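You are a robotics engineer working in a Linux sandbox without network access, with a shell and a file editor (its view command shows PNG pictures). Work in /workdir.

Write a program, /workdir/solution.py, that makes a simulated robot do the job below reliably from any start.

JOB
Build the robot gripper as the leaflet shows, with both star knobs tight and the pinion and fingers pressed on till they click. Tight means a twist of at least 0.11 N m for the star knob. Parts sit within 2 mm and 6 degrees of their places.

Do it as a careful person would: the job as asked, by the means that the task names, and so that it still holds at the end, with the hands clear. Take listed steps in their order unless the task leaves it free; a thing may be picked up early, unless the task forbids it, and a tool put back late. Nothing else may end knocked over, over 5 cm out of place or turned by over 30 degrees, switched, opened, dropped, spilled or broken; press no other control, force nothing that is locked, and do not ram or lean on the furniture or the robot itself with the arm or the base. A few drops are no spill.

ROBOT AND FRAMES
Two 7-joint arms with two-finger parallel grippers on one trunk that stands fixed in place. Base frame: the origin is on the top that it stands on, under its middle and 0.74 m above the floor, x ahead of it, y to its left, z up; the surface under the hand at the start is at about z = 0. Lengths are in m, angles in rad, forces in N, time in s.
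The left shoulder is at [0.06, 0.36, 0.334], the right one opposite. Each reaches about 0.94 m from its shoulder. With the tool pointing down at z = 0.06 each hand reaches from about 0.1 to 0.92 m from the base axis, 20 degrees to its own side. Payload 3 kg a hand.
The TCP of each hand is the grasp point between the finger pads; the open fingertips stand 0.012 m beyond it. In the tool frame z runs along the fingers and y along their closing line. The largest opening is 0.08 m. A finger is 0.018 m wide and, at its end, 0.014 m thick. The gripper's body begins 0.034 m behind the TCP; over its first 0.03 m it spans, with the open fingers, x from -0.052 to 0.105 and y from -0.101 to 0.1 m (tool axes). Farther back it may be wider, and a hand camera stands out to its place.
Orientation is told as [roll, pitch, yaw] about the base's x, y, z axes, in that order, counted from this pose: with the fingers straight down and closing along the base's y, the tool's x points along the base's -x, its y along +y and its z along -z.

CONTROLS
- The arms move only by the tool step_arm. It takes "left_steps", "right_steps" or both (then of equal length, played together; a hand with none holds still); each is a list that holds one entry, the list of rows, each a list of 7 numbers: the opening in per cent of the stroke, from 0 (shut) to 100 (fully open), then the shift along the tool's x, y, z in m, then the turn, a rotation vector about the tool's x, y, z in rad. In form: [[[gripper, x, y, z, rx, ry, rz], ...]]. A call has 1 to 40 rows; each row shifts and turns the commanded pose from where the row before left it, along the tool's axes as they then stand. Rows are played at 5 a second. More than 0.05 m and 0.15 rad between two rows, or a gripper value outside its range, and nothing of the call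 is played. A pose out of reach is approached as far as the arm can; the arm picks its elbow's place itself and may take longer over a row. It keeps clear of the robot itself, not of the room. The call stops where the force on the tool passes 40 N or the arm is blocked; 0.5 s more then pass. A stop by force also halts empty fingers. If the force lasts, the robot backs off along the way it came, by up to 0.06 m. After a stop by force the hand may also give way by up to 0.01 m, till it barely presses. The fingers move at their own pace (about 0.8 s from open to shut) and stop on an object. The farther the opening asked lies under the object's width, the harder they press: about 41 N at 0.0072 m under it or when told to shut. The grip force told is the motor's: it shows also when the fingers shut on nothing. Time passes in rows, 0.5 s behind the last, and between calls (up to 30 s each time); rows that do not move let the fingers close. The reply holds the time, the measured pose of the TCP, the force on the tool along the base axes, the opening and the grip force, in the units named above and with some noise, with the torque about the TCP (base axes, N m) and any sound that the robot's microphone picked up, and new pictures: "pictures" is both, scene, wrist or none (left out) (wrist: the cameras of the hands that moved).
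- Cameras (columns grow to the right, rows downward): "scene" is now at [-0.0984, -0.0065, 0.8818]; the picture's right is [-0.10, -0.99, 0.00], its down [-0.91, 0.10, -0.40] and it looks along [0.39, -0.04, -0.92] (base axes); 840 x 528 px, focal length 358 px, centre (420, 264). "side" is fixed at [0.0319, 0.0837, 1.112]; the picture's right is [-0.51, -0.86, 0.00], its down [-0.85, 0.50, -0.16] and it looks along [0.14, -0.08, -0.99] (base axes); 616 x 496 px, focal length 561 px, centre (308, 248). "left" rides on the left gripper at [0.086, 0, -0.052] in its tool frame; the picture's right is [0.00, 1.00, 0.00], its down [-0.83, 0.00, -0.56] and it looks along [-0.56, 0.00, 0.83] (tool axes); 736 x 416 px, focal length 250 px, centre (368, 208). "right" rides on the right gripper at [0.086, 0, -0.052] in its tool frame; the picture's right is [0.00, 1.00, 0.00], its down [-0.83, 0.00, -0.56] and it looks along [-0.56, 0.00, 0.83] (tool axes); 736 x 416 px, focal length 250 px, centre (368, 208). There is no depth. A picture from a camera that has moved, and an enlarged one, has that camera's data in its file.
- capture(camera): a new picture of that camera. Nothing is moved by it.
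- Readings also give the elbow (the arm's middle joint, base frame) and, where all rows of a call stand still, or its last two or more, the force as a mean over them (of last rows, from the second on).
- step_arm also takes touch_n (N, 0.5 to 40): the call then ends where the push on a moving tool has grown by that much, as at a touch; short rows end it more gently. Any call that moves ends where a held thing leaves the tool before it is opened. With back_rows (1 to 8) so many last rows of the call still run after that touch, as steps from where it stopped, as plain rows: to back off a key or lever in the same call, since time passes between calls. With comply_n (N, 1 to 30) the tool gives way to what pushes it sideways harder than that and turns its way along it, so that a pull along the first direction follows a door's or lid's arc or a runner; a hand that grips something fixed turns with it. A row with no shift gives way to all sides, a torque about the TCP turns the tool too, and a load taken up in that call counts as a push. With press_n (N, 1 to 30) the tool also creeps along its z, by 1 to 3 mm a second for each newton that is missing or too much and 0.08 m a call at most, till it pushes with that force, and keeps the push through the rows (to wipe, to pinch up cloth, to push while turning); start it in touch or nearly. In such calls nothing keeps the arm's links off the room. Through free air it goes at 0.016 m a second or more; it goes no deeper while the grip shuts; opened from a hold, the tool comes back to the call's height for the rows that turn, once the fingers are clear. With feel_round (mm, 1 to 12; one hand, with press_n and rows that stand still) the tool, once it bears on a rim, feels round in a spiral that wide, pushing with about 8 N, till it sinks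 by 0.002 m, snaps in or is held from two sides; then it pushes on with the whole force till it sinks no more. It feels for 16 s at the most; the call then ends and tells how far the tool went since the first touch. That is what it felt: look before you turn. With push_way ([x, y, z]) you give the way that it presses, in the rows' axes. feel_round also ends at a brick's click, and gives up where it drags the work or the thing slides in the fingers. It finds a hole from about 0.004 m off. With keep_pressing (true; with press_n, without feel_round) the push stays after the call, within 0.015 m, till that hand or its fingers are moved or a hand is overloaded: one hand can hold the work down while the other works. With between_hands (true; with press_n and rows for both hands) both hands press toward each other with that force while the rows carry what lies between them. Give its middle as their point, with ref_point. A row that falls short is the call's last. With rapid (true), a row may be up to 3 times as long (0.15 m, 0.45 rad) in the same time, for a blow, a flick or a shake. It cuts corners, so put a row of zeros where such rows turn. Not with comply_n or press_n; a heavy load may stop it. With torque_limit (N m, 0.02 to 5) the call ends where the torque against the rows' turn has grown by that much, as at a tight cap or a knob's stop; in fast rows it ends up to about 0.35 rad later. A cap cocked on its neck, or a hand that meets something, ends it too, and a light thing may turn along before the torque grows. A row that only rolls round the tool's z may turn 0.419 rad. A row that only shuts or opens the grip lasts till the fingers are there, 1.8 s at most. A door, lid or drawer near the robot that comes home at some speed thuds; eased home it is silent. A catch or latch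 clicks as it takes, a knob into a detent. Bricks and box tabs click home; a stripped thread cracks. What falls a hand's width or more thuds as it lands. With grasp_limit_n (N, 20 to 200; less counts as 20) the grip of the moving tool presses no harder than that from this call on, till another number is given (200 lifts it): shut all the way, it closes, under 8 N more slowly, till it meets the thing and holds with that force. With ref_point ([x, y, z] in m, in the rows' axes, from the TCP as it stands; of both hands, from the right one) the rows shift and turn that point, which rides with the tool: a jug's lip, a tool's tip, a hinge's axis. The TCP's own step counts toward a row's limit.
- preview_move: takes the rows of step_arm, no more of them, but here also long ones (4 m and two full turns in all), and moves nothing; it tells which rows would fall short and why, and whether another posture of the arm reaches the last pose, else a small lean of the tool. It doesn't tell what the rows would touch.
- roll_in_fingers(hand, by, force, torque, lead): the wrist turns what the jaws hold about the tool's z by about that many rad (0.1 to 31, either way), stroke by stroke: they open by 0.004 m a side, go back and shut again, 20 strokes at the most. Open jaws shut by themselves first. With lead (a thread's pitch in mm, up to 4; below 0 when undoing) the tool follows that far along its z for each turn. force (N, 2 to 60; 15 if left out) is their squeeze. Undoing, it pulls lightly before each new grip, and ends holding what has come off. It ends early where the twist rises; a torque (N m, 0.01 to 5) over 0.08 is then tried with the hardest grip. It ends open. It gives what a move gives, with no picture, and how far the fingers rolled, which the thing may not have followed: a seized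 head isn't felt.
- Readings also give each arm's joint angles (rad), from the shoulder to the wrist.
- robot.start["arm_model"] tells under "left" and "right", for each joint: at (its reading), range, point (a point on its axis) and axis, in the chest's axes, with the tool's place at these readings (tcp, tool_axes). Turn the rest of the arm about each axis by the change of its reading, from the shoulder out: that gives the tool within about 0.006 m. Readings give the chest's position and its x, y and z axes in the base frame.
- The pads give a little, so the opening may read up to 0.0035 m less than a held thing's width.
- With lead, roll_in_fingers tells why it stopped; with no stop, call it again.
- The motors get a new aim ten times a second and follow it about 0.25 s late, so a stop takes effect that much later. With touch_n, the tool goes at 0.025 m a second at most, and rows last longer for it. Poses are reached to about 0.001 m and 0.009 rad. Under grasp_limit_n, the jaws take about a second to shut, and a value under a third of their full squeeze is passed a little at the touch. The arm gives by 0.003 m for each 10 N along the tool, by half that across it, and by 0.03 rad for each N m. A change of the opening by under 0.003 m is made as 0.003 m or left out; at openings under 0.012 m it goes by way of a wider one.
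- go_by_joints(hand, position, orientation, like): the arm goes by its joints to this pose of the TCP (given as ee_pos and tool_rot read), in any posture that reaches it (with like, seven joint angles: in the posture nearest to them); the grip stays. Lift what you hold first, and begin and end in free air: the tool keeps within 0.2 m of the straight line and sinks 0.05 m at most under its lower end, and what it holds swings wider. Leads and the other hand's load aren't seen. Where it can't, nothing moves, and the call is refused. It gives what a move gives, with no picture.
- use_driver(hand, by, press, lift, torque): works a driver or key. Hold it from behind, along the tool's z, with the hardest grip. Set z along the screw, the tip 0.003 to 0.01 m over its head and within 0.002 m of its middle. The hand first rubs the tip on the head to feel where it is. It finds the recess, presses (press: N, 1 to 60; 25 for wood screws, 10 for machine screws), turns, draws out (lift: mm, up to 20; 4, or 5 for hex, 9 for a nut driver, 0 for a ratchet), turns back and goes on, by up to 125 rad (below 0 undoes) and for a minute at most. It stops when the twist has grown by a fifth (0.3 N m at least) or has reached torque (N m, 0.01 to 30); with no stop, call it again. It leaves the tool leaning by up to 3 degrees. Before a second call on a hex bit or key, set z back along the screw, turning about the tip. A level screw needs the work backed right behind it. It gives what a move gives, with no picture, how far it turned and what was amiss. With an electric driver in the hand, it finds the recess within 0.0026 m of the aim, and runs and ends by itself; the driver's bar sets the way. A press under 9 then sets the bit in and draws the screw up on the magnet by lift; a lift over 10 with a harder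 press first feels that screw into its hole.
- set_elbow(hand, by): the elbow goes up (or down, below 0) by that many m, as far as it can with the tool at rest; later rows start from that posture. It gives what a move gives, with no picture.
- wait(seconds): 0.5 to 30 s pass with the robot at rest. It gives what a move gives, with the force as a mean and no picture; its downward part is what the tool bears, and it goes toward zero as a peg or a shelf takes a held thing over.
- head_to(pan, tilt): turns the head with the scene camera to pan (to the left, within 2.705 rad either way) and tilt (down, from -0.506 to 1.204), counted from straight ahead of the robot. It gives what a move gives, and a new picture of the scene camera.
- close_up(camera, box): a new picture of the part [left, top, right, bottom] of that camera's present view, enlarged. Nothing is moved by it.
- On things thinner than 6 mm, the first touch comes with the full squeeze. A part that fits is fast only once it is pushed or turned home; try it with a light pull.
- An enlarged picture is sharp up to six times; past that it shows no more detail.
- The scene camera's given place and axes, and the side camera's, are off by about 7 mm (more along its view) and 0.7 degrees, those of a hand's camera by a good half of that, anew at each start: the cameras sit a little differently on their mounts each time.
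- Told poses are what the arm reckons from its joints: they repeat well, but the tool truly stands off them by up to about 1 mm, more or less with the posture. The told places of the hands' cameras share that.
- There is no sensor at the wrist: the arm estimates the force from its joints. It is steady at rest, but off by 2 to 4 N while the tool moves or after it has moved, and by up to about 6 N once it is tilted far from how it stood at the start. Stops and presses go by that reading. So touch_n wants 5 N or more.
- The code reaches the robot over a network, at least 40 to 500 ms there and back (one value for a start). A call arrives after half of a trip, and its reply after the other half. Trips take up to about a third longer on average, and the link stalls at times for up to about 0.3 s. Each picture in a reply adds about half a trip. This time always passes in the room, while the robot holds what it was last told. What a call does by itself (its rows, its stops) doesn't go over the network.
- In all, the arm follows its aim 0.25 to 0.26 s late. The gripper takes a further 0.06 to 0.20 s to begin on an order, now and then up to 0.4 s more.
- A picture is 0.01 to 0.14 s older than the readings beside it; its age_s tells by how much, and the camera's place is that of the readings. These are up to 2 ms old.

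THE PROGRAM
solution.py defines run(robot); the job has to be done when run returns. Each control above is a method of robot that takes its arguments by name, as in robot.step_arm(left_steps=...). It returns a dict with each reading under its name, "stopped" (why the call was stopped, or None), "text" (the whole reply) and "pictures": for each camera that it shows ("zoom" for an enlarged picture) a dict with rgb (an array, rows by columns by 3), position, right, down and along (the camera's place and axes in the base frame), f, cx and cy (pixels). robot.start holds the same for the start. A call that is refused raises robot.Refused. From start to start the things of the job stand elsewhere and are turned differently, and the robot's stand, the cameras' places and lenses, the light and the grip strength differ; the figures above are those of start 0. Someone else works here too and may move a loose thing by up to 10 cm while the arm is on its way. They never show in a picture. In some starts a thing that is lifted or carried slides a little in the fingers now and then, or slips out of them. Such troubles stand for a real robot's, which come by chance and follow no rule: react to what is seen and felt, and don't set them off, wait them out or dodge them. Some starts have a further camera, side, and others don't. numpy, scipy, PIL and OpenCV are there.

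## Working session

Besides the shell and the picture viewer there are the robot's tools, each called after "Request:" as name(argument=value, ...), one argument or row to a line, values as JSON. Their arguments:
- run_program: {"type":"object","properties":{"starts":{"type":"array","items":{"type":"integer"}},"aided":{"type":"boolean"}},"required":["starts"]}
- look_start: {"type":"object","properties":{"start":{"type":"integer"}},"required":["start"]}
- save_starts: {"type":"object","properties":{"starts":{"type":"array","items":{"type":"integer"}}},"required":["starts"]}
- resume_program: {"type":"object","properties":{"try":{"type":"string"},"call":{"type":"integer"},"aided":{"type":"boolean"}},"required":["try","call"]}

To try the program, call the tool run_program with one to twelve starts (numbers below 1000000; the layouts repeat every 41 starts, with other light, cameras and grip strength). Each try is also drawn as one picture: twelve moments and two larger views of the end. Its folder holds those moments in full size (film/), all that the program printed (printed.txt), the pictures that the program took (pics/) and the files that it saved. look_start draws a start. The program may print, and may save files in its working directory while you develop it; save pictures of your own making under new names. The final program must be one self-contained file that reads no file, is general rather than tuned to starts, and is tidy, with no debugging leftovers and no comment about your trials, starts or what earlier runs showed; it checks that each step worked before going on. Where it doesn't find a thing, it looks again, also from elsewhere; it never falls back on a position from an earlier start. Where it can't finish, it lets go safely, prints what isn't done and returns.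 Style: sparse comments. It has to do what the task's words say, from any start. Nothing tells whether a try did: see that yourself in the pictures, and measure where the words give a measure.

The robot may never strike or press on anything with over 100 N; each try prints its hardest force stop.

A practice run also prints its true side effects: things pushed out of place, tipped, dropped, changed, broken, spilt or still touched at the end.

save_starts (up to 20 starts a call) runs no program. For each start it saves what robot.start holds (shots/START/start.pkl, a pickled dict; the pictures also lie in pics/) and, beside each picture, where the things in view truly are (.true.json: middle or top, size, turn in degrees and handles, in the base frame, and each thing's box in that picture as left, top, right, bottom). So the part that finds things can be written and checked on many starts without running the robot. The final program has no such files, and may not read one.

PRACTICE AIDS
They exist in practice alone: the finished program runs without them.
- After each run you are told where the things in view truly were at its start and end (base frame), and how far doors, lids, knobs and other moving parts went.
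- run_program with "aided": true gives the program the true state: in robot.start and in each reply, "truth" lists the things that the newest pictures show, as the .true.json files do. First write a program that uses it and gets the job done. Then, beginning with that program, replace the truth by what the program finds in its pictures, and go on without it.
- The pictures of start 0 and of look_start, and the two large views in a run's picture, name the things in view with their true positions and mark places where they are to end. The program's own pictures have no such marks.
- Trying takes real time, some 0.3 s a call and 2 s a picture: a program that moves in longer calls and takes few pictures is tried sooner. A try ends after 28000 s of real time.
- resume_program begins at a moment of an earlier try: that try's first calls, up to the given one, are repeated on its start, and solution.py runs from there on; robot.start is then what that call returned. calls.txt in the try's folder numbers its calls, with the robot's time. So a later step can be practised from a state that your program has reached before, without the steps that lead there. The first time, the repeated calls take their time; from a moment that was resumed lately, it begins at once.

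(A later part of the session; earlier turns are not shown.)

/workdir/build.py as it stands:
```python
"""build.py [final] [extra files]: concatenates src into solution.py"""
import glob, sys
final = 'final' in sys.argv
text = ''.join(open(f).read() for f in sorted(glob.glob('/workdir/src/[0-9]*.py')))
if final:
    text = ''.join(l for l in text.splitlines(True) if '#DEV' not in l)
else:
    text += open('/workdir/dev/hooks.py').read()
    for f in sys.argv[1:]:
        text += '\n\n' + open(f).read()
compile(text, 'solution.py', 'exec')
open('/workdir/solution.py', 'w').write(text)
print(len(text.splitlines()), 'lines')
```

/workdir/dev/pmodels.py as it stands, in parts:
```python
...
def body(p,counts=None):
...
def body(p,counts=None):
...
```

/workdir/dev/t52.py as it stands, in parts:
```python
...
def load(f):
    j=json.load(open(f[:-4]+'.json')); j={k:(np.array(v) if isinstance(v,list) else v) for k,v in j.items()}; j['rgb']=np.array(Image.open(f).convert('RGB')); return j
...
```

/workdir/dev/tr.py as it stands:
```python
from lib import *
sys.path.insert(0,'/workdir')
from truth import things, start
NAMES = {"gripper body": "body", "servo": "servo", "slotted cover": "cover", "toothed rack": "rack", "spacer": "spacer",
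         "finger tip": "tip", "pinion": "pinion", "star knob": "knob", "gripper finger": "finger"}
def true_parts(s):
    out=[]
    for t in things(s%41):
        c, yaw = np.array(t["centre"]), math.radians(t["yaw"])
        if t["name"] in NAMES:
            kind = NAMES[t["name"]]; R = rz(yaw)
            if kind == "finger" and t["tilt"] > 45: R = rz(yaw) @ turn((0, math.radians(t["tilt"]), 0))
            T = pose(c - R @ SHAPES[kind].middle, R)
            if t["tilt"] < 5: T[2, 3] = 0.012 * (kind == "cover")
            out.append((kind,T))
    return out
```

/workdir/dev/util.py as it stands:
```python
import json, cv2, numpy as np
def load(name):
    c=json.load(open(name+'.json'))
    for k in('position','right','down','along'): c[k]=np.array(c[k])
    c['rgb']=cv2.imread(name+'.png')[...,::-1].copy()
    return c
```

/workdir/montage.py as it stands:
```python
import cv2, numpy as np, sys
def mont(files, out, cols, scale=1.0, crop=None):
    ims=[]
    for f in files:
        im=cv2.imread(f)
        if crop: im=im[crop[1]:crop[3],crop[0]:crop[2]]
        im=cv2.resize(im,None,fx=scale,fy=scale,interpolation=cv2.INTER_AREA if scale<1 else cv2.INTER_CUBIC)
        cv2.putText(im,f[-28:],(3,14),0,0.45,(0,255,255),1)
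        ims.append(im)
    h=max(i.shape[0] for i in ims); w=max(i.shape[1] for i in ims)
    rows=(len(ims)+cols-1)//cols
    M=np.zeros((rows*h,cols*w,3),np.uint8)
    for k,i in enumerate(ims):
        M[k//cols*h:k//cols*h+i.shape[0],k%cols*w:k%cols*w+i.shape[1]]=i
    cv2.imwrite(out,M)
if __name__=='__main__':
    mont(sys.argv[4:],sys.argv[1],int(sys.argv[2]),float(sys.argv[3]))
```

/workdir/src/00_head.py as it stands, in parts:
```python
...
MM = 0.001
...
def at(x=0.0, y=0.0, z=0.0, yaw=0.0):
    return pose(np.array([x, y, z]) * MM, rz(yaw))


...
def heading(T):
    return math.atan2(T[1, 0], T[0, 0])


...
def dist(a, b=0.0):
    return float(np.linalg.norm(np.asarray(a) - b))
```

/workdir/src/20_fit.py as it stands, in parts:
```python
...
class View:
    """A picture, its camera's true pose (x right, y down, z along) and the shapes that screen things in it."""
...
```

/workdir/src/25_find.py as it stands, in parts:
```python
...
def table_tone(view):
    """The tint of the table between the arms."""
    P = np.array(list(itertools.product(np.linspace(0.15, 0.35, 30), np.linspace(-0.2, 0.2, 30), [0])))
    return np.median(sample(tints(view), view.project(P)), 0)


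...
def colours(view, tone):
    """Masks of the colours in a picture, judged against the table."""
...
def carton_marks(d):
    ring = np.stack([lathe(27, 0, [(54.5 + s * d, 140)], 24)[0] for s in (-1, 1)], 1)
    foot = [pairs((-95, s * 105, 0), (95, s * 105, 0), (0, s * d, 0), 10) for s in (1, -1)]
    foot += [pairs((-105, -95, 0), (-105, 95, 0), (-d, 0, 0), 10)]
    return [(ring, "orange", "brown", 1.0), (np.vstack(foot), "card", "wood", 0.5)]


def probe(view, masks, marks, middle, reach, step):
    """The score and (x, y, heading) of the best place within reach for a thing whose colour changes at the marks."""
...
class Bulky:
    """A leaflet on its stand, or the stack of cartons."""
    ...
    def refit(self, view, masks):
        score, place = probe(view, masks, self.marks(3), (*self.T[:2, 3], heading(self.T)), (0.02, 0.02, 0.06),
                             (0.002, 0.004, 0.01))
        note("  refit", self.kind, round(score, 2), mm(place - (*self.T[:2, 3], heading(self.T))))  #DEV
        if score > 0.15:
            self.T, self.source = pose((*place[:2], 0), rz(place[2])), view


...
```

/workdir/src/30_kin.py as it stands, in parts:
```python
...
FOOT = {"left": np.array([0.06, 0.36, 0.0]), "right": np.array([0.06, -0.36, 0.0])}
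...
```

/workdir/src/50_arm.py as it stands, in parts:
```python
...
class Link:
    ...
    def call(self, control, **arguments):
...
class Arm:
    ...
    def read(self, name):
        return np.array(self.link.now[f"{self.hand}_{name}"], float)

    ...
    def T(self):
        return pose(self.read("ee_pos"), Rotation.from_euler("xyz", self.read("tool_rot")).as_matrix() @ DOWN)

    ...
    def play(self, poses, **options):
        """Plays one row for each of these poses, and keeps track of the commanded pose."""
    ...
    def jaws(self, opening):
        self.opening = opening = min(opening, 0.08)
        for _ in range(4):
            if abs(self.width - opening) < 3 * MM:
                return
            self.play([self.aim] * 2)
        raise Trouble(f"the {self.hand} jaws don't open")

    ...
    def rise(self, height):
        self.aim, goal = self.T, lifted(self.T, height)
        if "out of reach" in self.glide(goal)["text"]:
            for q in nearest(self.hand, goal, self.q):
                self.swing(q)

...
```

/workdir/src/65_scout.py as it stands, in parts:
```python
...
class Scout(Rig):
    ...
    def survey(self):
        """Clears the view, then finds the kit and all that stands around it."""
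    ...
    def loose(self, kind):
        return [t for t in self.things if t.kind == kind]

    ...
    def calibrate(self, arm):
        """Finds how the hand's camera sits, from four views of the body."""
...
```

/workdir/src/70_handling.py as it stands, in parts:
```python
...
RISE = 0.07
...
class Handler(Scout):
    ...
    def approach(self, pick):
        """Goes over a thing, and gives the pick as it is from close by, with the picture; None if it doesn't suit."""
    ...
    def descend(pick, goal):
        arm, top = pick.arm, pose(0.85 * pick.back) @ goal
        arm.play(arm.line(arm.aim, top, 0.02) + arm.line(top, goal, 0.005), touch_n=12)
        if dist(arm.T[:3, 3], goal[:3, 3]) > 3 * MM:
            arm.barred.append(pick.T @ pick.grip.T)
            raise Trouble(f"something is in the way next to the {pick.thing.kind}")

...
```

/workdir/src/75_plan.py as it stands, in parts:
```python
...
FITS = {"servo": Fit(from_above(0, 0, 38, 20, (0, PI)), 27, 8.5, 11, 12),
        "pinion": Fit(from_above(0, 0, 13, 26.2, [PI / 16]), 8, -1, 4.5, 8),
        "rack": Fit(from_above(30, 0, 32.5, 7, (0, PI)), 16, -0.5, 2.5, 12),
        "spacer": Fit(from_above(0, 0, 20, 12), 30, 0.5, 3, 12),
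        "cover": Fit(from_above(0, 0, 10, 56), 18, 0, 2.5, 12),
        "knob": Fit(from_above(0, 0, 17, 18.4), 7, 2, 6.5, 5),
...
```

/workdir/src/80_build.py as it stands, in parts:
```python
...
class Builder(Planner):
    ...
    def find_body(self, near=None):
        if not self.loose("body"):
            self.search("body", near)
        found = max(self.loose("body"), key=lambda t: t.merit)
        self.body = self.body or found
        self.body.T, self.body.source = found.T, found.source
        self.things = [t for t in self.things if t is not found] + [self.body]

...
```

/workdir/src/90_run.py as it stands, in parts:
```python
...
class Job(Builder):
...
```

```bash
cd /workdir && python - <<'E'
import glob,json,numpy as np
np.set_printoptions(precision=1,suppress=True)
d='runs/040_start1006'
L=[l.split() for l in open(d+'/calls.txt')]
pics=[f for f in sorted(glob.glob(d+'/pics/*.json')) if not f.split('/')[-1].startswith('000')]
pc=[i for i,l in enumerate(L) if l[3] in('head_to','capture','close_up')]
print(len(pics),len(pc))
P={i:(f,json.load(open(f))) for i,f in zip(pc,pics)}
for a,b in zip(pc,pc[1:]):
    between=[(L[i][3][0],round(float(L[i][1])-float(L[i-1][1]),1)) for i in range(a+1,b)]
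    if len(between)==1 and between[0][0]=='s' and between[0][1]<2.5:
        A,B=P[a][1],P[b][1]
        print(a+2,P[b][0][-13:-5],between,np.round(A['position'],2).tolist(),'move',(np.array(B['position'])-A['position'])*1000,'along',np.round(A['along'],2).tolist(),(np.array(B['along'])-A['along'])*1000)
E
python - <<'E'
L=[l.split() for l in open('/workdir/runs/041_start1006/calls.txt')]
t0=float(L[139][1]);out=[]
ab={'step_arm':'s','go_by_joints':'J','close_up':'z','capture':'CAP','head_to':'HEAD','roll_in_fingers':'R'}
for n,t,_,c,*r in L[140:]:
    t=float(t); 
    if not (c=='roll_in_fingers' or 3.25<t-t0<3.45): out.append((f"\n[{n} t{t:.0f}] " if len(out)%24==0 else '')+f"{ab.get(c,c)}{t-t0:.1f}"+''.join(r))
    t0=t
print(' '.join(out))
E
```

```text
150 150
34 044_zoom [('s', 1.9)] [0.24, -0.05, 0.05] move [-0.1  0.   0.1] along [-0.85, -0.15, -0.51] [ 0.7 -0.2 -1.2]
49 062_zoom [('s', 1.8)] [0.42, 0.21, 0.09] move [ 0.  -0.1  0. ] along [-0.28, -0.49, -0.83] [ 0.   0.5 -0.3]
78 098_zoom [('s', 1.3)] [-0.03, -0.12, 0.09] move [-0.3  1.   0.2] along [0.4, -0.4, -0.83] [-0.4  0.  -0.1]
103 127_zoom [('s', 1.2)] [0.24, 0.17, 0.07] move [-0.1  0.  -0.1] along [0.53, 0.17, -0.83] [0.  0.2 0.1]
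127 153_zoom [('s', 1.3)] [0.46, -0.11, 0.08] move [-0.1  0.  -0.1] along [-0.37, 0.43, -0.83] [-0.1 -0.1  0. ]
145 173_zoom [('s', 1.5)] [0.19, 0.02, 0.08] move [0.1 0.3 0.5] along [0.26, 0.5, -0.83] [0.3 0.6 0.4]
163 192_zoom [('s', 1.3)] [0.22, 0.1, 0.07] move [-0.1  0.   0. ] along [-0.52, 0.22, -0.83] [-0.1  0.   0. ]
186 217_zoom [('s', 1.4)] [0.33, -0.09, 0.07] move [0.  0.1 0.1] along [-0.52, -0.21, -0.83] [0.1 0.  0. ]
193 225_left [('s', 1.3)] [0.4, 0.37, 0.13] move [-1.2  0.6 70.1] along [0.0, -0.56, -0.83] [ 0.8 -0.5  0.3]
204 236_zoom [('s', 1.2)] [0.28, -0.07, 0.07] move [0.  0.1 0.1] along [-0.52, -0.22, -0.83] [ 0.  -0.1  0.1]
224 258_zoom [('s', 1.5)] [0.38, -0.21, 0.07] move [ 0.   0.  -0.2] along [0.0, -0.56, -0.83] [-0.6 -0.2  0.1]
243 278_zoom [('s', 2.2)] [0.19, -0.12, 0.07] move [-1.1 -0.2 -0.1] along [-0.52, -0.22, -0.83] [0.1 0.1 0. ]
346 392_zoom [('s', 1.2)] [0.19, -0.36, 0.11] move [ 0.   0.  -0.1] along [-0.09, -0.05, -1.0] [0.  0.1 0. ]
360 407_zoom [('s', 1.2)] [0.22, -0.16, 0.07] move [ 0.1  0.1 -0.2] along [-0.0, -0.56, -0.83] [ 0.1 -0.3  0.2]
450 504_zoom [('s', 1.3)] [0.39, -0.02, 0.02] move [-0.1 -0.1 -0.3] along [-0.49, -0.76, -0.42] [-0.2  0.1  0.1]
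471 526_zoom [('s', 1.5)] [0.16, -0.18, 0.08] move [ 0.1 -0.3  0.3] along [0.49, 0.28, -0.83] [ 0.1 -0.2  0. ]
494 550_zoom [('s', 1.3)] [0.19, -0.06, 0.01] move [0. 0. 0.] along [0.69, 0.59, -0.42] [-0.1  0.1  0. ]
508 564_zoom [('s', 1.1)] [0.24, 0.08, 0.08] move [-0.1 -0.4  0.1] along [0.28, -0.49, -0.83] [-0.5  1.6 -1.1]
531 588_zoom [('s', 1.4)] [0.37, -0.11, 0.07] move [0.  0.1 0. ] along [-0.09, -0.55, -0.83] [ 0.2 -0.3  0.1]
551 608_zoom [('s', 1.2)] [0.32, -0.14, 0.07] move [ 0.  -0.1  0.2] along [-0.09, -0.55, -0.83] [ 0.1 -0.1  0.1]

[141 t365] z0.0 s2.0 J6.0 z0.0 s4.8 z0.0 s1.5 z0.0 s1.4 J4.1 z0.0 s3.6 z0.1 z0.3 s1.7 s4.3 s1.2 s1.2 z0.0 s2.1 J3.5 z0.1 CAP1.1 s3.5 
[165 t407] z0.1 s1.4 z0.0 s1.4 J3.6 z0.0 s4.0 z0.0 z0.4 s2.1 s4.3 s1.4 s4.3 s1.6 s1.3 z0.1 s4.0 J2.1 z0.1 s4.4 z0.0 s1.3 z0.1 s1.2 
[189 t449] J2.3 z0.0 s4.9 z0.1 z0.1 s2.1 s4.8 s1.1 s2.0 z0.0 J2.6 J2.1 J2.0 J1.7 J1.9 J1.8 z0.0 s4.3 z0.0 s1.3 z0.0 s1.3 J2.0 z0.0 
[214 t492] s4.2 z0.1 s1.3 CAP0.1 s3.2 s2.3 s1.1 s1.2 J1.2 z0.1 s4.1 z0.0 s1.5 z0.1 s1.3 J2.2 z0.1 s4.2 z0.1 s1.3 CAP0.1 J3.1 s3.1 s2.6 
[239 t531] s1.1 s1.2 J1.2 z0.1 s4.7 z0.0 s1.2 z0.1 s1.2 J2.3 z0.1 s3.7 z0.0 z0.2 s2.3 s5.3 s1.2 s1.1 z0.1 s3.5 J2.4 J2.2 z0.1 CAP1.1 
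[263 t570] s3.6 z0.0 s1.9 z0.0 s1.5 J2.6 J2.0 J1.3 z0.1 s3.6 z0.0 s1.4 CAP0.1 J4.1 s3.2 s2.7 s1.1 s1.2 J0.8 z0.1 s4.4 z0.1 s1.8 z0.0 
[287 t606] s1.4 J3.0 z0.1 s3.5 z0.0 s1.3 s4.2 s1.2 s1.1 z0.1 s3.8 J1.8 z0.0 s5.7 z0.1 s1.6 z0.1 s1.2 J2.4 z0.0 s3.9 z0.0 z0.3 s2.2 
[311 t646] s2.8 s0.7 s2.2 s1.1 s1.3 z0.0 s1.3 J1.8 J2.6 J2.6 J2.9 J2.5 J2.0 z0.0 J5.9 J1.4 s2.8 s1.8 z0.1 s3.9 z0.0 s2.5 s1.4 s1.2 
[386 t990] s1.3 s1.2 z0.1 s2.4 J1.4 J4.3 J3.0 J3.6 J1.3 z0.1 s6.7 z0.0 s1.5 z0.0 s1.4 J2.4 J1.4 J1.1 J1.1 J1.1 J1.1 J3.0 z0.1 s3.9 
[410 t1032] z0.1 s2.1 CAP0.1 J2.7 s3.1 s3.0 s1.2 s1.1 J1.2 z0.0 s6.9 z0.0 s1.5 z0.0 s1.3 J2.0 z0.0 s4.0 z0.0 z0.3 s2.3 s2.6 s0.8 s2.2 
[434 t1072] s1.2 s1.2 z0.0 s3.2 s1.4 J2.0 J2.3 J2.2 J2.5 z0.1 J5.6 J2.9 J2.1 J1.4 s2.7 s1.9 z0.1 s4.3 z0.1 s2.6 s2.0 s1.1 s1.2 s1.0 
[508 t1415] z0.0 s12.8 J3.9 J1.7 J4.2 z0.1 s4.0 z0.1 s1.5 z0.1 s1.3 J1.6 J1.7 J1.5 J1.6 J1.6 s3.2 s3.1 s1.1 s1.2 J2.9 J2.0 J1.6 J2.9 
[532 t1473] J2.9 z0.0 s4.1 z0.1 s1.4 z0.1 s1.2 J3.6 z0.1 s4.3 z0.0 z0.3 s2.2 s2.2 s4.2 s2.4 s2.3 s0.8 s1.1 s1.2 z0.0 s8.9 J1.2 J3.7 
[556 t1519] z0.0 s4.6 z0.0 s1.5 z0.1 s1.4 J6.5 J0.9 s3.2 s2.7 s1.2 s1.2 J1.2 J2.9 z0.1 s4.3 z0.0 s1.3 z0.1 s1.2 J1.0 z0.0 s4.4 z0.1 
[581 t1562] z0.2 s2.6 s1.8 s4.2 s2.4 s2.3 s0.8 s1.1 s1.2 z0.0 s3.6 J3.9 z0.0 s6.6 z0.0 s1.6 z0.0 s1.3 J2.1 z0.0 s4.4 z0.0 z0.2 s2.4 
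[605 t1609] s4.4 s2.4 s0.7 s1.2 s1.1 z0.1 s3.7 J2.4 z0.0 s4.2 z0.1 s1.4 z0.1 s1.2 J1.9 J1.9 z0.0 s4.2 z0.1 z0.1 s3.0 s1.9 s4.2 s2.4 
[629 t1648] s0.7 s1.2 s1.1 z0.1 J3.5 s1.5 z0.1 J3.8
```

```bash
cd /workdir && ls runs/040_start1006/pics | grep "^27[0-9].*png"; python montage.py v/c.png 2 1.0 $(ls runs/040_start1006/pics/27[4-9]*.png runs/040_start1006/pics/28[0-3]*.png | head -4); grep -n "shut knob" runs/037*/log.txt runs/041*/log.txt | cut -c1-170
```

```text
271_zoom.png
274_zoom.png
276_zoom.png
278_zoom.png
runs/037_start200/log.txt:422:[250 t485]   shut knob 0.0183 0.35 [0.  0.1 0.  0.  0.  1.9] hold [ 0.2  0.1 -0.2  2.2 -1.2  0. ]
runs/037_start200/log.txt:612:[348 t864]   shut knob 0.0183 0.42 [0.1 0.2 0.  0.  0.  0.3] hold [ 0.   0.1  0.2 -1.9 -0.6 -1.7]
runs/037_start214/log.txt:298:[220 t439]   shut knob 0.0185 0.42 [ 0.  -0.1  0.   0.   0.   1.3] hold [-0.3 -0.1  0.3  3.7  0.7 -1.5]
runs/037_start214/log.txt:417:[307 t818]   shut knob 0.0183 0.48 [-0.1 -0.1  0.   0.   0.   3.9] hold [-0.5 -0.2  1.  -2.4  3.5 -0.3]
runs/037_start231/log.txt:487:[297 t549]   shut knob 0.0184 0.39 [  0.2   1.    0.    0.    0.  -13.5] hold [  0.4   0.6   0.3  -1.3   1.6 -16.8]
runs/037_start231/log.txt:703:[410 t988]   shut knob 0.0186 0.45 [-0.3  0.3  0.   0.   0.   3.4] hold [-0.3  0.6  0.2 -0.7  0.7  1.5]
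runs/037_start246/log.txt:387:[237 t437]   shut knob 0.0185 0.41 [ 0.2  0.1  0.  -0.   0.   1.3] hold [ 0.2  0.1  0.7 -4.5 -3.4 -0.3]
runs/037_start246/log.txt:566:[329 t832]   shut knob 0.0183 0.44 [  0.   -0.8   0.    0.    0.  -96.2] hold [  1.3  -0.2   0.5   0.5  -2.  -61. ]
runs/037_start246/log.txt:590:[342 t857]   shut knob 0.0185 0.53 [0.1 0.2 0.  0.  0.  3.2] hold [-0.2  0.1  0.7 -3.8  3.3  5.5]
runs/037_start247/log.txt:306:[229 t437]   shut knob 0.0184 0.41 [ 0.  -0.6  0.   0.   0.  -9.6] hold [ 0.1 -0.2  0.5 -0.8 -3.  -4.5]
runs/037_start247/log.txt:430:[321 t823]   shut knob 0.0184 0.37 [ 0.   0.3  0.   0.   0.  -2.1] hold [ 0.5  0.1  0.2 -0.9 -1.8 -7.8]
runs/037_start247/log.txt:457:[345 t885]   shut knob 0.0184 0.61 [-0.  -0.   0.   0.   0.  -3.1] hold [ 0.1  0.3  1.8 -1.   2.2 -2.8]
runs/037_start247/log.txt:476:[359 t922]   shut knob 0.0184 0.29 [ -0.3   0.   -0.2   0.  -15.4  -0. ] hold [ -0.1  -0.8  -0.3  -0.1 -32.2   2.4]
runs/037_start247/log.txt:491:[372 t948]   shut knob 0.0184 0.34 [ 0.2  0.3  0.   0.   0.  -4.3] hold [ 0.4  0.1 -0.5  1.5  2.6 -9.5]
runs/037_start247/log.txt:511:[390 t980]   shut knob 0.0184 0.3 [-0.   0.6  0.   0.   0.  -5.6] hold [-0.4  0.1  0.1  1.   2.6 -8. ]
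runs/037_start254/log.txt:320:[241 t423]   shut knob 0.0186 0.46 [ 0.  -0.1  0.   0.   0.   1.5] hold [ 0.   0.1  0.4  1.7 -0.9 -2.5]
runs/037_start254/log.txt:445:[333 t820]   shut knob 0.0185 0.45 [0.1 0.1 0.  0.  0.  1.1] hold [-0.   0.   0.6  2.9 -0.9 -1.4]
runs/037_start256/log.txt:438:[337 t621]   shut knob 0.0182 0.45 [-0.1 -0.9  0.   0.   0.   4.8] hold [-0.4 -0.6  0.7  0.6  2.1  5.5]
runs/037_start256/log.txt:587:[450 t1051]   shut knob 0.0185 0.28 [-0.1 -0.5  0.   0.   0.  67.2] hold [-0.2 -0.4  0.4  0.7  1.  73.4]
runs/037_start256/log.txt:632:[474 t1110]   shut knob 0.0182 0.46 [ 0.1 -0.   0.   0.  -0.   6.8] hold [ 0.4 -0.3 -0.9 -1.9  2.1  3.7]
runs/037_start256/log.txt:661:[495 t1170]   shut knob 0.0185 0.35 [-0.9  0.  -0.2  0.  60.9  0.1] hold [-0.7  0.6 -0.7 -0.4 61.9  2.7]
runs/037_start256/log.txt:677:[509 t1210]   shut knob 0.0182 0.46 [ 0.2 -0.3  0.  -0.  -0.   1.6] hold [ 0.4 -0.2 -0.4 -2.2  4.3  5.8]
runs/037_start256/log.txt:701:[529 t1273]   shut knob 0.0185 0.43 [-0.4  0.  -0.6  0.  72.5  0.1] hold [-0.7  0.9 -0.   1.2 78.1 -1.5]
runs/037_start256/log.txt:716:[543 t1299]   shut knob 0.0185 0.4 [ 0.2 -0.3  0.   0.   0.   6.5] hold [ 0.1 -0.4  0.3 -1.3 -3.3  3. ]
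runs/037_start256/log.txt:736:[561 t1331]   shut knob 0.0185 0.43 [ 0.1 -0.4  0.   0.   0.  -3.8] hold [ 0.3 -0.5  0.4 -5.5  0.  -2.1]
runs/037_start256/log.txt:759:[579 t1364]   shut knob 0.0185 0.43 [ 0.4 -0.5  0.   0.   0.  -8. ] hold [  0.3  -0.4  -0.1   1.5  -3.1 -17.6]
runs/037_start259/log.txt:330:[246 t420]   shut knob 0.0185 0.51 [-0.  -0.   0.   0.   0.  -3.7] hold [-0.5  0.7  0.6  3.4  2.7 -8.6]
runs/037_start259/log.txt:475:[350 t812]   shut knob 0.0182 0.68 [ 0.7 -1.2  0.   0.   0.   6. ] hold [ 0.7 -0.1 -1.5 -0.9  3.2 10.4]
runs/037_start259/log.txt:488:[362 t834]   shut knob 0.0185 0.53 [0.2 0.3 0.  0.  0.  5.2] hold [ 0.1  0.7 -0.3 -2.2  2.3 -4.9]
runs/037_start260/log.txt:330:[253 t441]   shut knob 0.0182 0.3 [0.4 0.2 0.  0.  0.  2.7] hold [ 1.3  0.1  0.1 -2.4  1.9 -2.3]
runs/037_start260/log.txt:454:[345 t814]   shut knob 0.0182 0.43 [ 0.  -0.1  0.   0.   0.   2.4] hold [ 0.9  0.2 -0.1  3.  -1.8  3.8]
runs/037_start261/log.txt:572:[334 t640]   shut knob 0.0183 0.47 [0.1 0.1 0.  0.  0.  6. ] hold [ 0.3 -0.   0.2  1.7 -1.7 -1.1]
runs/037_start261/log.txt:736:[419 t1002]   shut knob 0.0186 0.56 [0.  0.3 0.  0.  0.  7.5] hold [-0.3 -0.1  0.3 -4.3  1.6  2.9]
runs/037_start278/log.txt:374:[290 t485]   shut knob 0.0182 0.49 [-0.4  0.1  0.   0.   0.  -0.1] hold [-0.4 -0.1  0.7 -1.2 -1.3 -5.1]
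runs/037_start278/log.txt:569:[441 t989]   shut knob 0.0185 0.45 [ 0.2  0.3  0.  -0.   0.  13.9] hold [-0.   0.4 -0.2  0.9 -3.6  5.2]
runs/037_start278/log.txt:584:[454 t1011]   shut knob 0.0185 0.31 [ 0.   0.   0.   0.   0.  -0.5] hold [ 0.1  0.2 -0.1 -0.5 -0.1 -2.2]
runs/037_start279/log.txt:374:[228 t524]   shut knob 0.0185 0.36 [ 0.2 -0.1  0.   0.   0.  -4.9] hold [ 0.9 -0.1 -0.2  1.2 -1.3 -7.2]
runs/037_start279/log.txt:554:[321 t944]   shut knob 0.0184 0.38 [ 0.1 -0.   0.   0.   0.   0.9] hold [ 0.1 -0.   0.   2.5 -2.   1.4]
runs/041_start1006/log.txt:496:[303 t633]   shut knob 0.0184 0.46 [ 0.1 -0.5  0.   0.   0.  10.5] hold [-0.4 -0.1  0.6  0.2  2.5  6.3]
runs/041_start1006/log.txt:682:[399 t1015]   shut knob 0.0184 0.48 [ 0.3 -0.3  0.   0.   0.  -4.3] hold [ 0.7 -0.1 -0.4 -0.6 -1.7 -3.9]
runs/041_start1006/log.txt:728:[423 t1055]   shut knob 0.0184 0.55 [ 0.1 -0.1  0.   0.   0.   1. ] hold [-0.4 -0.1 -0.1 -0.6 -0.6  0.5]
runs/041_start1007/log.txt:430:[327 t628]   shut knob 0.0184 0.27 [-0.2  0.4  0.   0.   0.   2.8] hold [-0.6 -0.   0.9 -2.9  0.4 -0.4]
runs/041_start1007/log.txt:550:[415 t1002]   shut knob 0.0184 0.33 [-0.4 -0.5  0.   0.   0.   5.4] hold [-0.  -0.  -0.  -0.4  0.5  7.6]
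```

View /workdir/v/c.png

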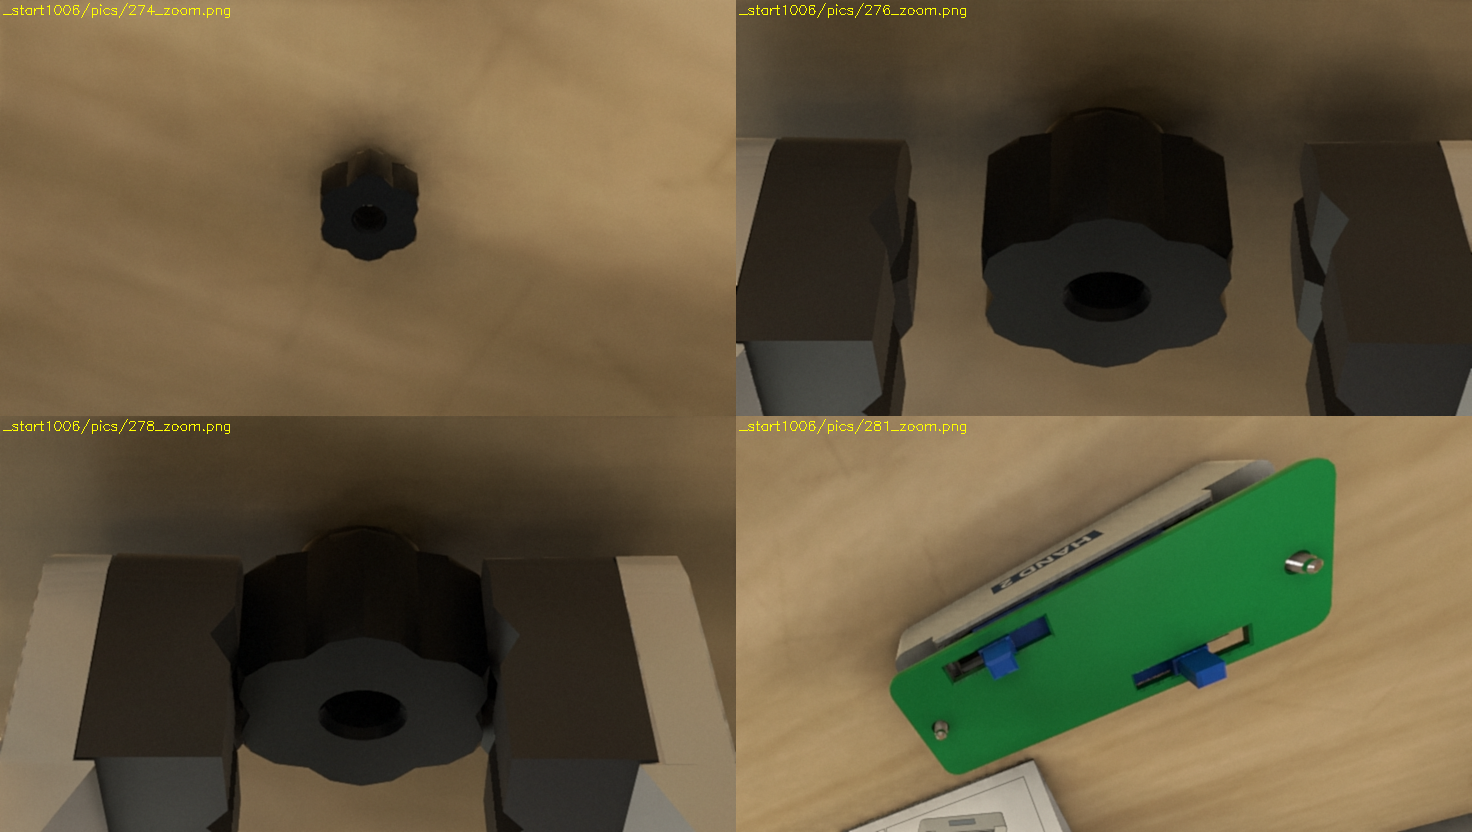

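```bash
cd /workdir && cat > dev/t61.py <<'E'
from lib import *
import lib, os
lib.note=lambda *a:None
def truth(k):
    for f in glob.glob(f'/workdir/shots/{k%41}/pics/*.true.json'):
        j=json.load(open(f)); j=j if isinstance(j,list) else j.get('things',j)
        for t in j:
            if 'carton of orange' in t['name']: return np.array(t['centre'][:2])+(0,0.006)
errs=[]
for d in sorted(glob.glob('/workdir/runs/040_start*')+glob.glob('/workdir/runs/037_start*')+glob.glob('/workdir/runs/036_start*')+glob.glob('/workdir/runs/041_start*')):
    k=int(d.split('start')[1]); tr=truth(k)
    fs=[f for f in sorted(glob.glob(d+'/pics/00[5-9]_*.png')+glob.glob(d+'/pics/01[0-2]_*.png')) if 'zoom' not in f]
    if tr is None or not fs: continue
    views=[View(load(f[:-4])) for f in fs]; tone=table_tone(views[0]); seen=[]
    for v in (views[0],views[2]):
        m=colours(v,tone)
        s,p=probe(v,m,carton_marks(9),(0.47,round(tr[1]*4)/4,0),(0.16,0.13,0.2),(0.015,0.015,0.1))
        seen.append((s,p,v,m))
    s,p,v,m=max(seen,key=lambda x:x[0])
    b=Bulky('carton',p); b.refit(v,m)
    e=np.r_[(b.T[:2,3]-tr)*1000,math.degrees(heading(b.T))+2]; errs.append(e)
    print(d[-13:],k%41,tr,round(s,2),v is views[0],np.round(e))
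errs=np.array(errs); print(np.abs(errs).max(0),errs.std(0),errs.mean(0))
E
cd dev && time python t61.py; grep -n "carton" mock.py | cut -c1-200
```

```text
/036_start201 37 [ 0.41 -0.42] 1.17 False [-2.  3.  7.]
/036_start202 38 [ 0.46 -0.62] 1.2 False [-1. -6.  7.]
/036_start203 39 [ 0.46 -0.57] 1.28 True [-5. 16.  4.]
/036_start204 40 [ 0.46 -0.57] 1.15 True [-10.   2.   1.]
/036_start210 5 [ 0.46 -0.32] 1.25 False [  6. -10.   5.]
/036_start222 17 [ 0.46 -0.62] 1.18 True [-13.   8.  -4.]
/036_start231 26 [ 0.46 -0.62] 1.2 True [ 1. -6. -1.]
/036_start236 31 [ 0.46 -0.52] 1.23 True [-17.   2.  -1.]
/037_start231 26 [ 0.46 -0.62] 1.17 True [ 1. -6. -1.]
/037_start246 0 [ 0.46 -0.57] 1.17 True [-21.   8.  -1.]
/037_start247 1 [ 0.46 -0.62] 1.25 False [  4. -10.  -1.]
/037_start256 10 [ 0.46 -0.52] 1.17 True [ 16. -23.  -1.]
/037_start260 14 [ 0.41 -0.57] 1.13 True [ 12. -17.   2.]
040_start1000 16 [ 0.46 -0.52] 1.13 True [-1.  2. -0.]
040_start1001 17 [ 0.46 -0.62] 1.28 False [  6. -10.   3.]
040_start1002 18 [ 0.46 -0.42] 1.23 True [ -9. -22.  -4.]
040_start1005 21 [ 0.46 -0.42] 1.3 True [-5.  7. -0.]
040_start1006 22 [ 0.41 -0.57] 1.18 True [  6. -17.   1.]
040_start1007 23 [ 0.46 -0.52] 1.22 True [ 14. -23.  -7.]
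040_start1009 25 [ 0.46 -0.52] 1.23 True [-1.  6. -3.]
040_start1010 26 [ 0.46 -0.62] 1.13 True [ 6. -4. -0.]
041_start1006 22 [ 0.41 -0.57] 1.18 True [  6. -17.   2.]
041_start1007 23 [ 0.46 -0.52] 1.22 True [ 14. -23.  -7.]
[21.091 23.333  7.167] [ 9.581 11.439  3.685] [ 0.462 -6.145  0.044]
115:        elif "carton of" in t["name"]: self.bulky.append(Bulky("carton", (*c[:2], wrap(yaw, PI / 2))))
real	0m8.257s
user	0m8.027s
sys	0m0.296s
```

```bash
cd /workdir && cat > dev/x13.py <<'E'

def run(robot):
    job = Job(robot); job.survey(); job.find_body()
    job.calibrate(min(job.arms, key=lambda arm: dist(FOOT[arm.hand], job.body.middle)))
    arm = [a for a in job.arms if a.calibrated][0]
    rng = np.random.default_rng(1)
    for kind in ("knob", "rack"):
        picks = [p for t in job.loose(kind) if t.upright for p in job.picks(t, t.T, [(0, arm, g) for g in FITS[kind].grips])]
        if not picks: print("no", kind); continue
        pick, _ = job.approach(min(picks, key=lambda p: p.cost))
        G, w = pick.T @ pick.grip.T, pick.grip.width
        job.descend(pick, G)
        res = {}
        for k in range(54):
            mode, limit = ("direct", "staged", "limit")[k % 3], (3, 6, 12)[k // 3 % 3]
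            arm.opening = w + 12 * MM
            arm.play([G @ at(0, (-1) ** k * 0.6)] * 2, grasp_limit_n=200)
            row = lambda o, dz: [max(o, 0) / 0.08 * 100, 0, 0, dz, 0, 0, 0]
            first = w - 1.5 * MM if mode == "staged" else 0
            rows = [row(first, -0.00005)] * 3 + [row(0, 0.00005)] * 3
            extra = dict(grasp_limit_n=45) if mode == "limit" else {}
            r = job.link.call("step_arm", **{f"{arm.hand}_steps": [rows]}, touch_n=limit, **extra)
            arm.aim = arm.T if r["stopped"] else arm.aim
            res.setdefault((mode, limit), []).append((int(bool(r["stopped"])), round(dist(arm.read("contact_force")), 1), round(float(arm.read("grasp_force")))))
        for key in sorted(res): print(kind, key, res[key])
        arm.jaws(w + 12 * MM); arm.rise(RISE)
E
python build.py dev/x13.py
```

```text
2612 lines
```

Request:
run_program(
  starts=[1007],
  aided=true,
)

```text
start 1007: the program ran to its end; ended at 451 s after 255 calls; force stops 0; side effects: none; picture: runs/044_start1007/film.png
truly, at the start (base frame, m): gripper body middle [0.313, -0.098, 0.03], turned -10.0 degrees; servo middle [0.264, 0.061, 0.021], turned -43.0 degrees; slotted cover middle [0.425, -0.235, 0.015], turned -90.0 degrees; toothed rack middle [0.104, 0.187, 0.018], turned 100.0 degrees; spacer middle [0.384, -0.024, 0.009], turned -8.0 degrees; finger tip middle [0.456, -0.128, 0.014], turned 141.0 degrees; toothed rack middle [0.186, 0.003, 0.018], turned -38.0 degrees; spacer middle [0.469, 0.072, 0.009], turned -174.0 degrees; finger tip middle [0.334, -0.285, 0.014], turned -72.0 degrees; pinion middle [0.452, 0.13, 0.004], turned 113.0 degrees; star knob middle [0.053, -0.193, 0.007], turned -94.0 degrees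; gripper finger middle [0.259, -0.264, 0.007], turned -120.0 degrees; star knob middle [0.348, 0.012, 0.007], turned 96.0 degrees; gripper finger middle [0.275, -0.358, 0.007], turned -148.0 degrees; leaflet middle [0.62, -0.052, 0.133], turned -90.0 degrees; carton of orange filament middle [0.46, -0.526, 0.105], turned -85.0 degrees
truly, at the end (base frame, m): gripper body middle [0.313, -0.098, 0.03], turned -10.0 degrees; servo middle [0.264, 0.061, 0.021], turned -43.0 degrees; slotted cover middle [0.425, -0.235, 0.015], turned -90.0 degrees; toothed rack middle [0.104, 0.187, 0.018], turned 100.0 degrees; spacer middle [0.384, -0.024, 0.009], turned -8.0 degrees; finger tip middle [0.456, -0.128, 0.014], turned 141.0 degrees; toothed rack middle [0.184, 0.005, 0.018], turned -37.0 degrees; spacer middle [0.469, 0.072, 0.009], turned -174.0 degrees; finger tip middle [0.334, -0.285, 0.014], turned -72.0 degrees; pinion middle [0.452, 0.13, 0.004], turned 113.0 degrees; star knob middle [0.053, -0.193, 0.007], turned -94.0 degrees; gripper finger middle [0.259, -0.264, 0.007], turned -120.0 degrees; star knob middle [0.349, 0.012, 0.007], turned 92.0 degrees; gripper finger middle [0.275, -0.358, 0.007], turned -148.0 degrees; thumb nut middle [0.3, 0.52, 0.007], turned -90.0 degrees; thumb nut middle [0.24, 0.52, 0.007], turned -90.0 degrees
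knob ('direct', 3) [(0, 2.3, 45), (0, 1.1, 45), (0, 0.5, 45), (0, 1.2, 45), (0, 1.2, 45), (0, 0.6, 45)]
knob ('direct', 6) [(0, 1.1, 45), (0, 0.9, 45), (0, 1.2, 45), (0, 0.6, 45), (0, 0.6, 45), (0, 1.6, 45)]
knob ('direct', 12) [(0, 0.8, 44), (0, 1.3, 45), (0, 0.2, 45), (0, 1.5, 45), (0, 1.2, 45), (0, 0.7, 45)]
knob ('limit', 3) [(0, 1.6, 45), (0, 1.1, 45), (0, 0.7, 45), (0, 0.9, 44), (0, 0.7, 45), (0, 0.5, 44)]
knob ('limit', 6) [(0, 1.3, 45), (0, 0.4, 45), (0, 1.1, 45), (0, 1.5, 45), (0, 1.0, 45), (0, 1.3, 45)]
knob ('limit', 12) [(0, 0.7, 44), (0, 1.0, 45), (0, 0.5, 45), (0, 1.6, 45), (0, 1.0, 45), (0, 0.8, 45)]
knob ('staged', 3) [(0, 1.1, 45), (0, 1.4, 45), (0, 0.6, 45), (0, 1.0, 45), (0, 1.3, 45), (0, 1.0, 45)]
knob ('staged', 6) [(0, 1.3, 44), (0, 1.2, 45), (0, 0.3, 45), (0, 1.1, 45), (0, 1.1, 45), (0, 0.6, 45)]
knob ('staged', 12) [(0, 0.4, 45), (0, 0.4, 45), (0, 0.9, 45), (0, 1.0, 45), (0, 0.4, 45), (0, 0.7, 45)]
rack ('direct', 3) [(0, 1.5, 45), (0, 1.4, 45), (0, 0.9, 45), (0, 1.9, 45), (0, 0.9, 45), (0, 0.3, 45)]
rack ('direct', 6) [(0, 1.2, 45), (0, 0.7, 45), (0, 0.6, 45), (0, 2.3, 45), (0, 0.6, 45), (0, 1.6, 45)]
rack ('direct', 12) [(0, 1.2, 46), (0, 0.9, 45), (0, 0.7, 44), (0, 1.1, 45), (0, 1.8, 45), (0, 1.0, 45)]
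rack ('limit', 3) [(0, 1.1, 45), (0, 1.0, 45), (0, 0.1, 45), (0, 2.3, 46), (0, 1.1, 45), (0, 0.3, 45)]
rack ('limit', 6) [(0, 1.7, 45), (0, 1.0, 45), (0, 1.5, 45), (0, 1.1, 45), (0, 0.2, 45), (0, 0.9, 44)]
rack ('limit', 12) [(0, 0.9, 45), (0, 0.5, 45), (0, 1.3, 45), (0, 0.2, 45), (0, 1.4, 45), (0, 0.5, 45)]
rack ('staged', 3) [(0, 1.5, 40), (0, 1.1, 39), (0, 0.6, 40), (0, 2.0, 40), (0, 0.9, 40), (0, 1.4, 40)]
rack ('staged', 6) [(0, 1.3, 41), (0, 0.6, 40), (0, 0.5, 39), (0, 1.5, 41), (0, 1.2, 39), (0, 0.8, 40)]
rack ('staged', 12) [(0, 1.5, 40), (0, 1.4, 41), (0, 1.8, 39), (0, 0.7, 40), (0, 0.7, 40), (0, 1.1, 40)]
```

```bash
cd /workdir && cp old/final_040.py solution.py
```

```text
(no output)
```

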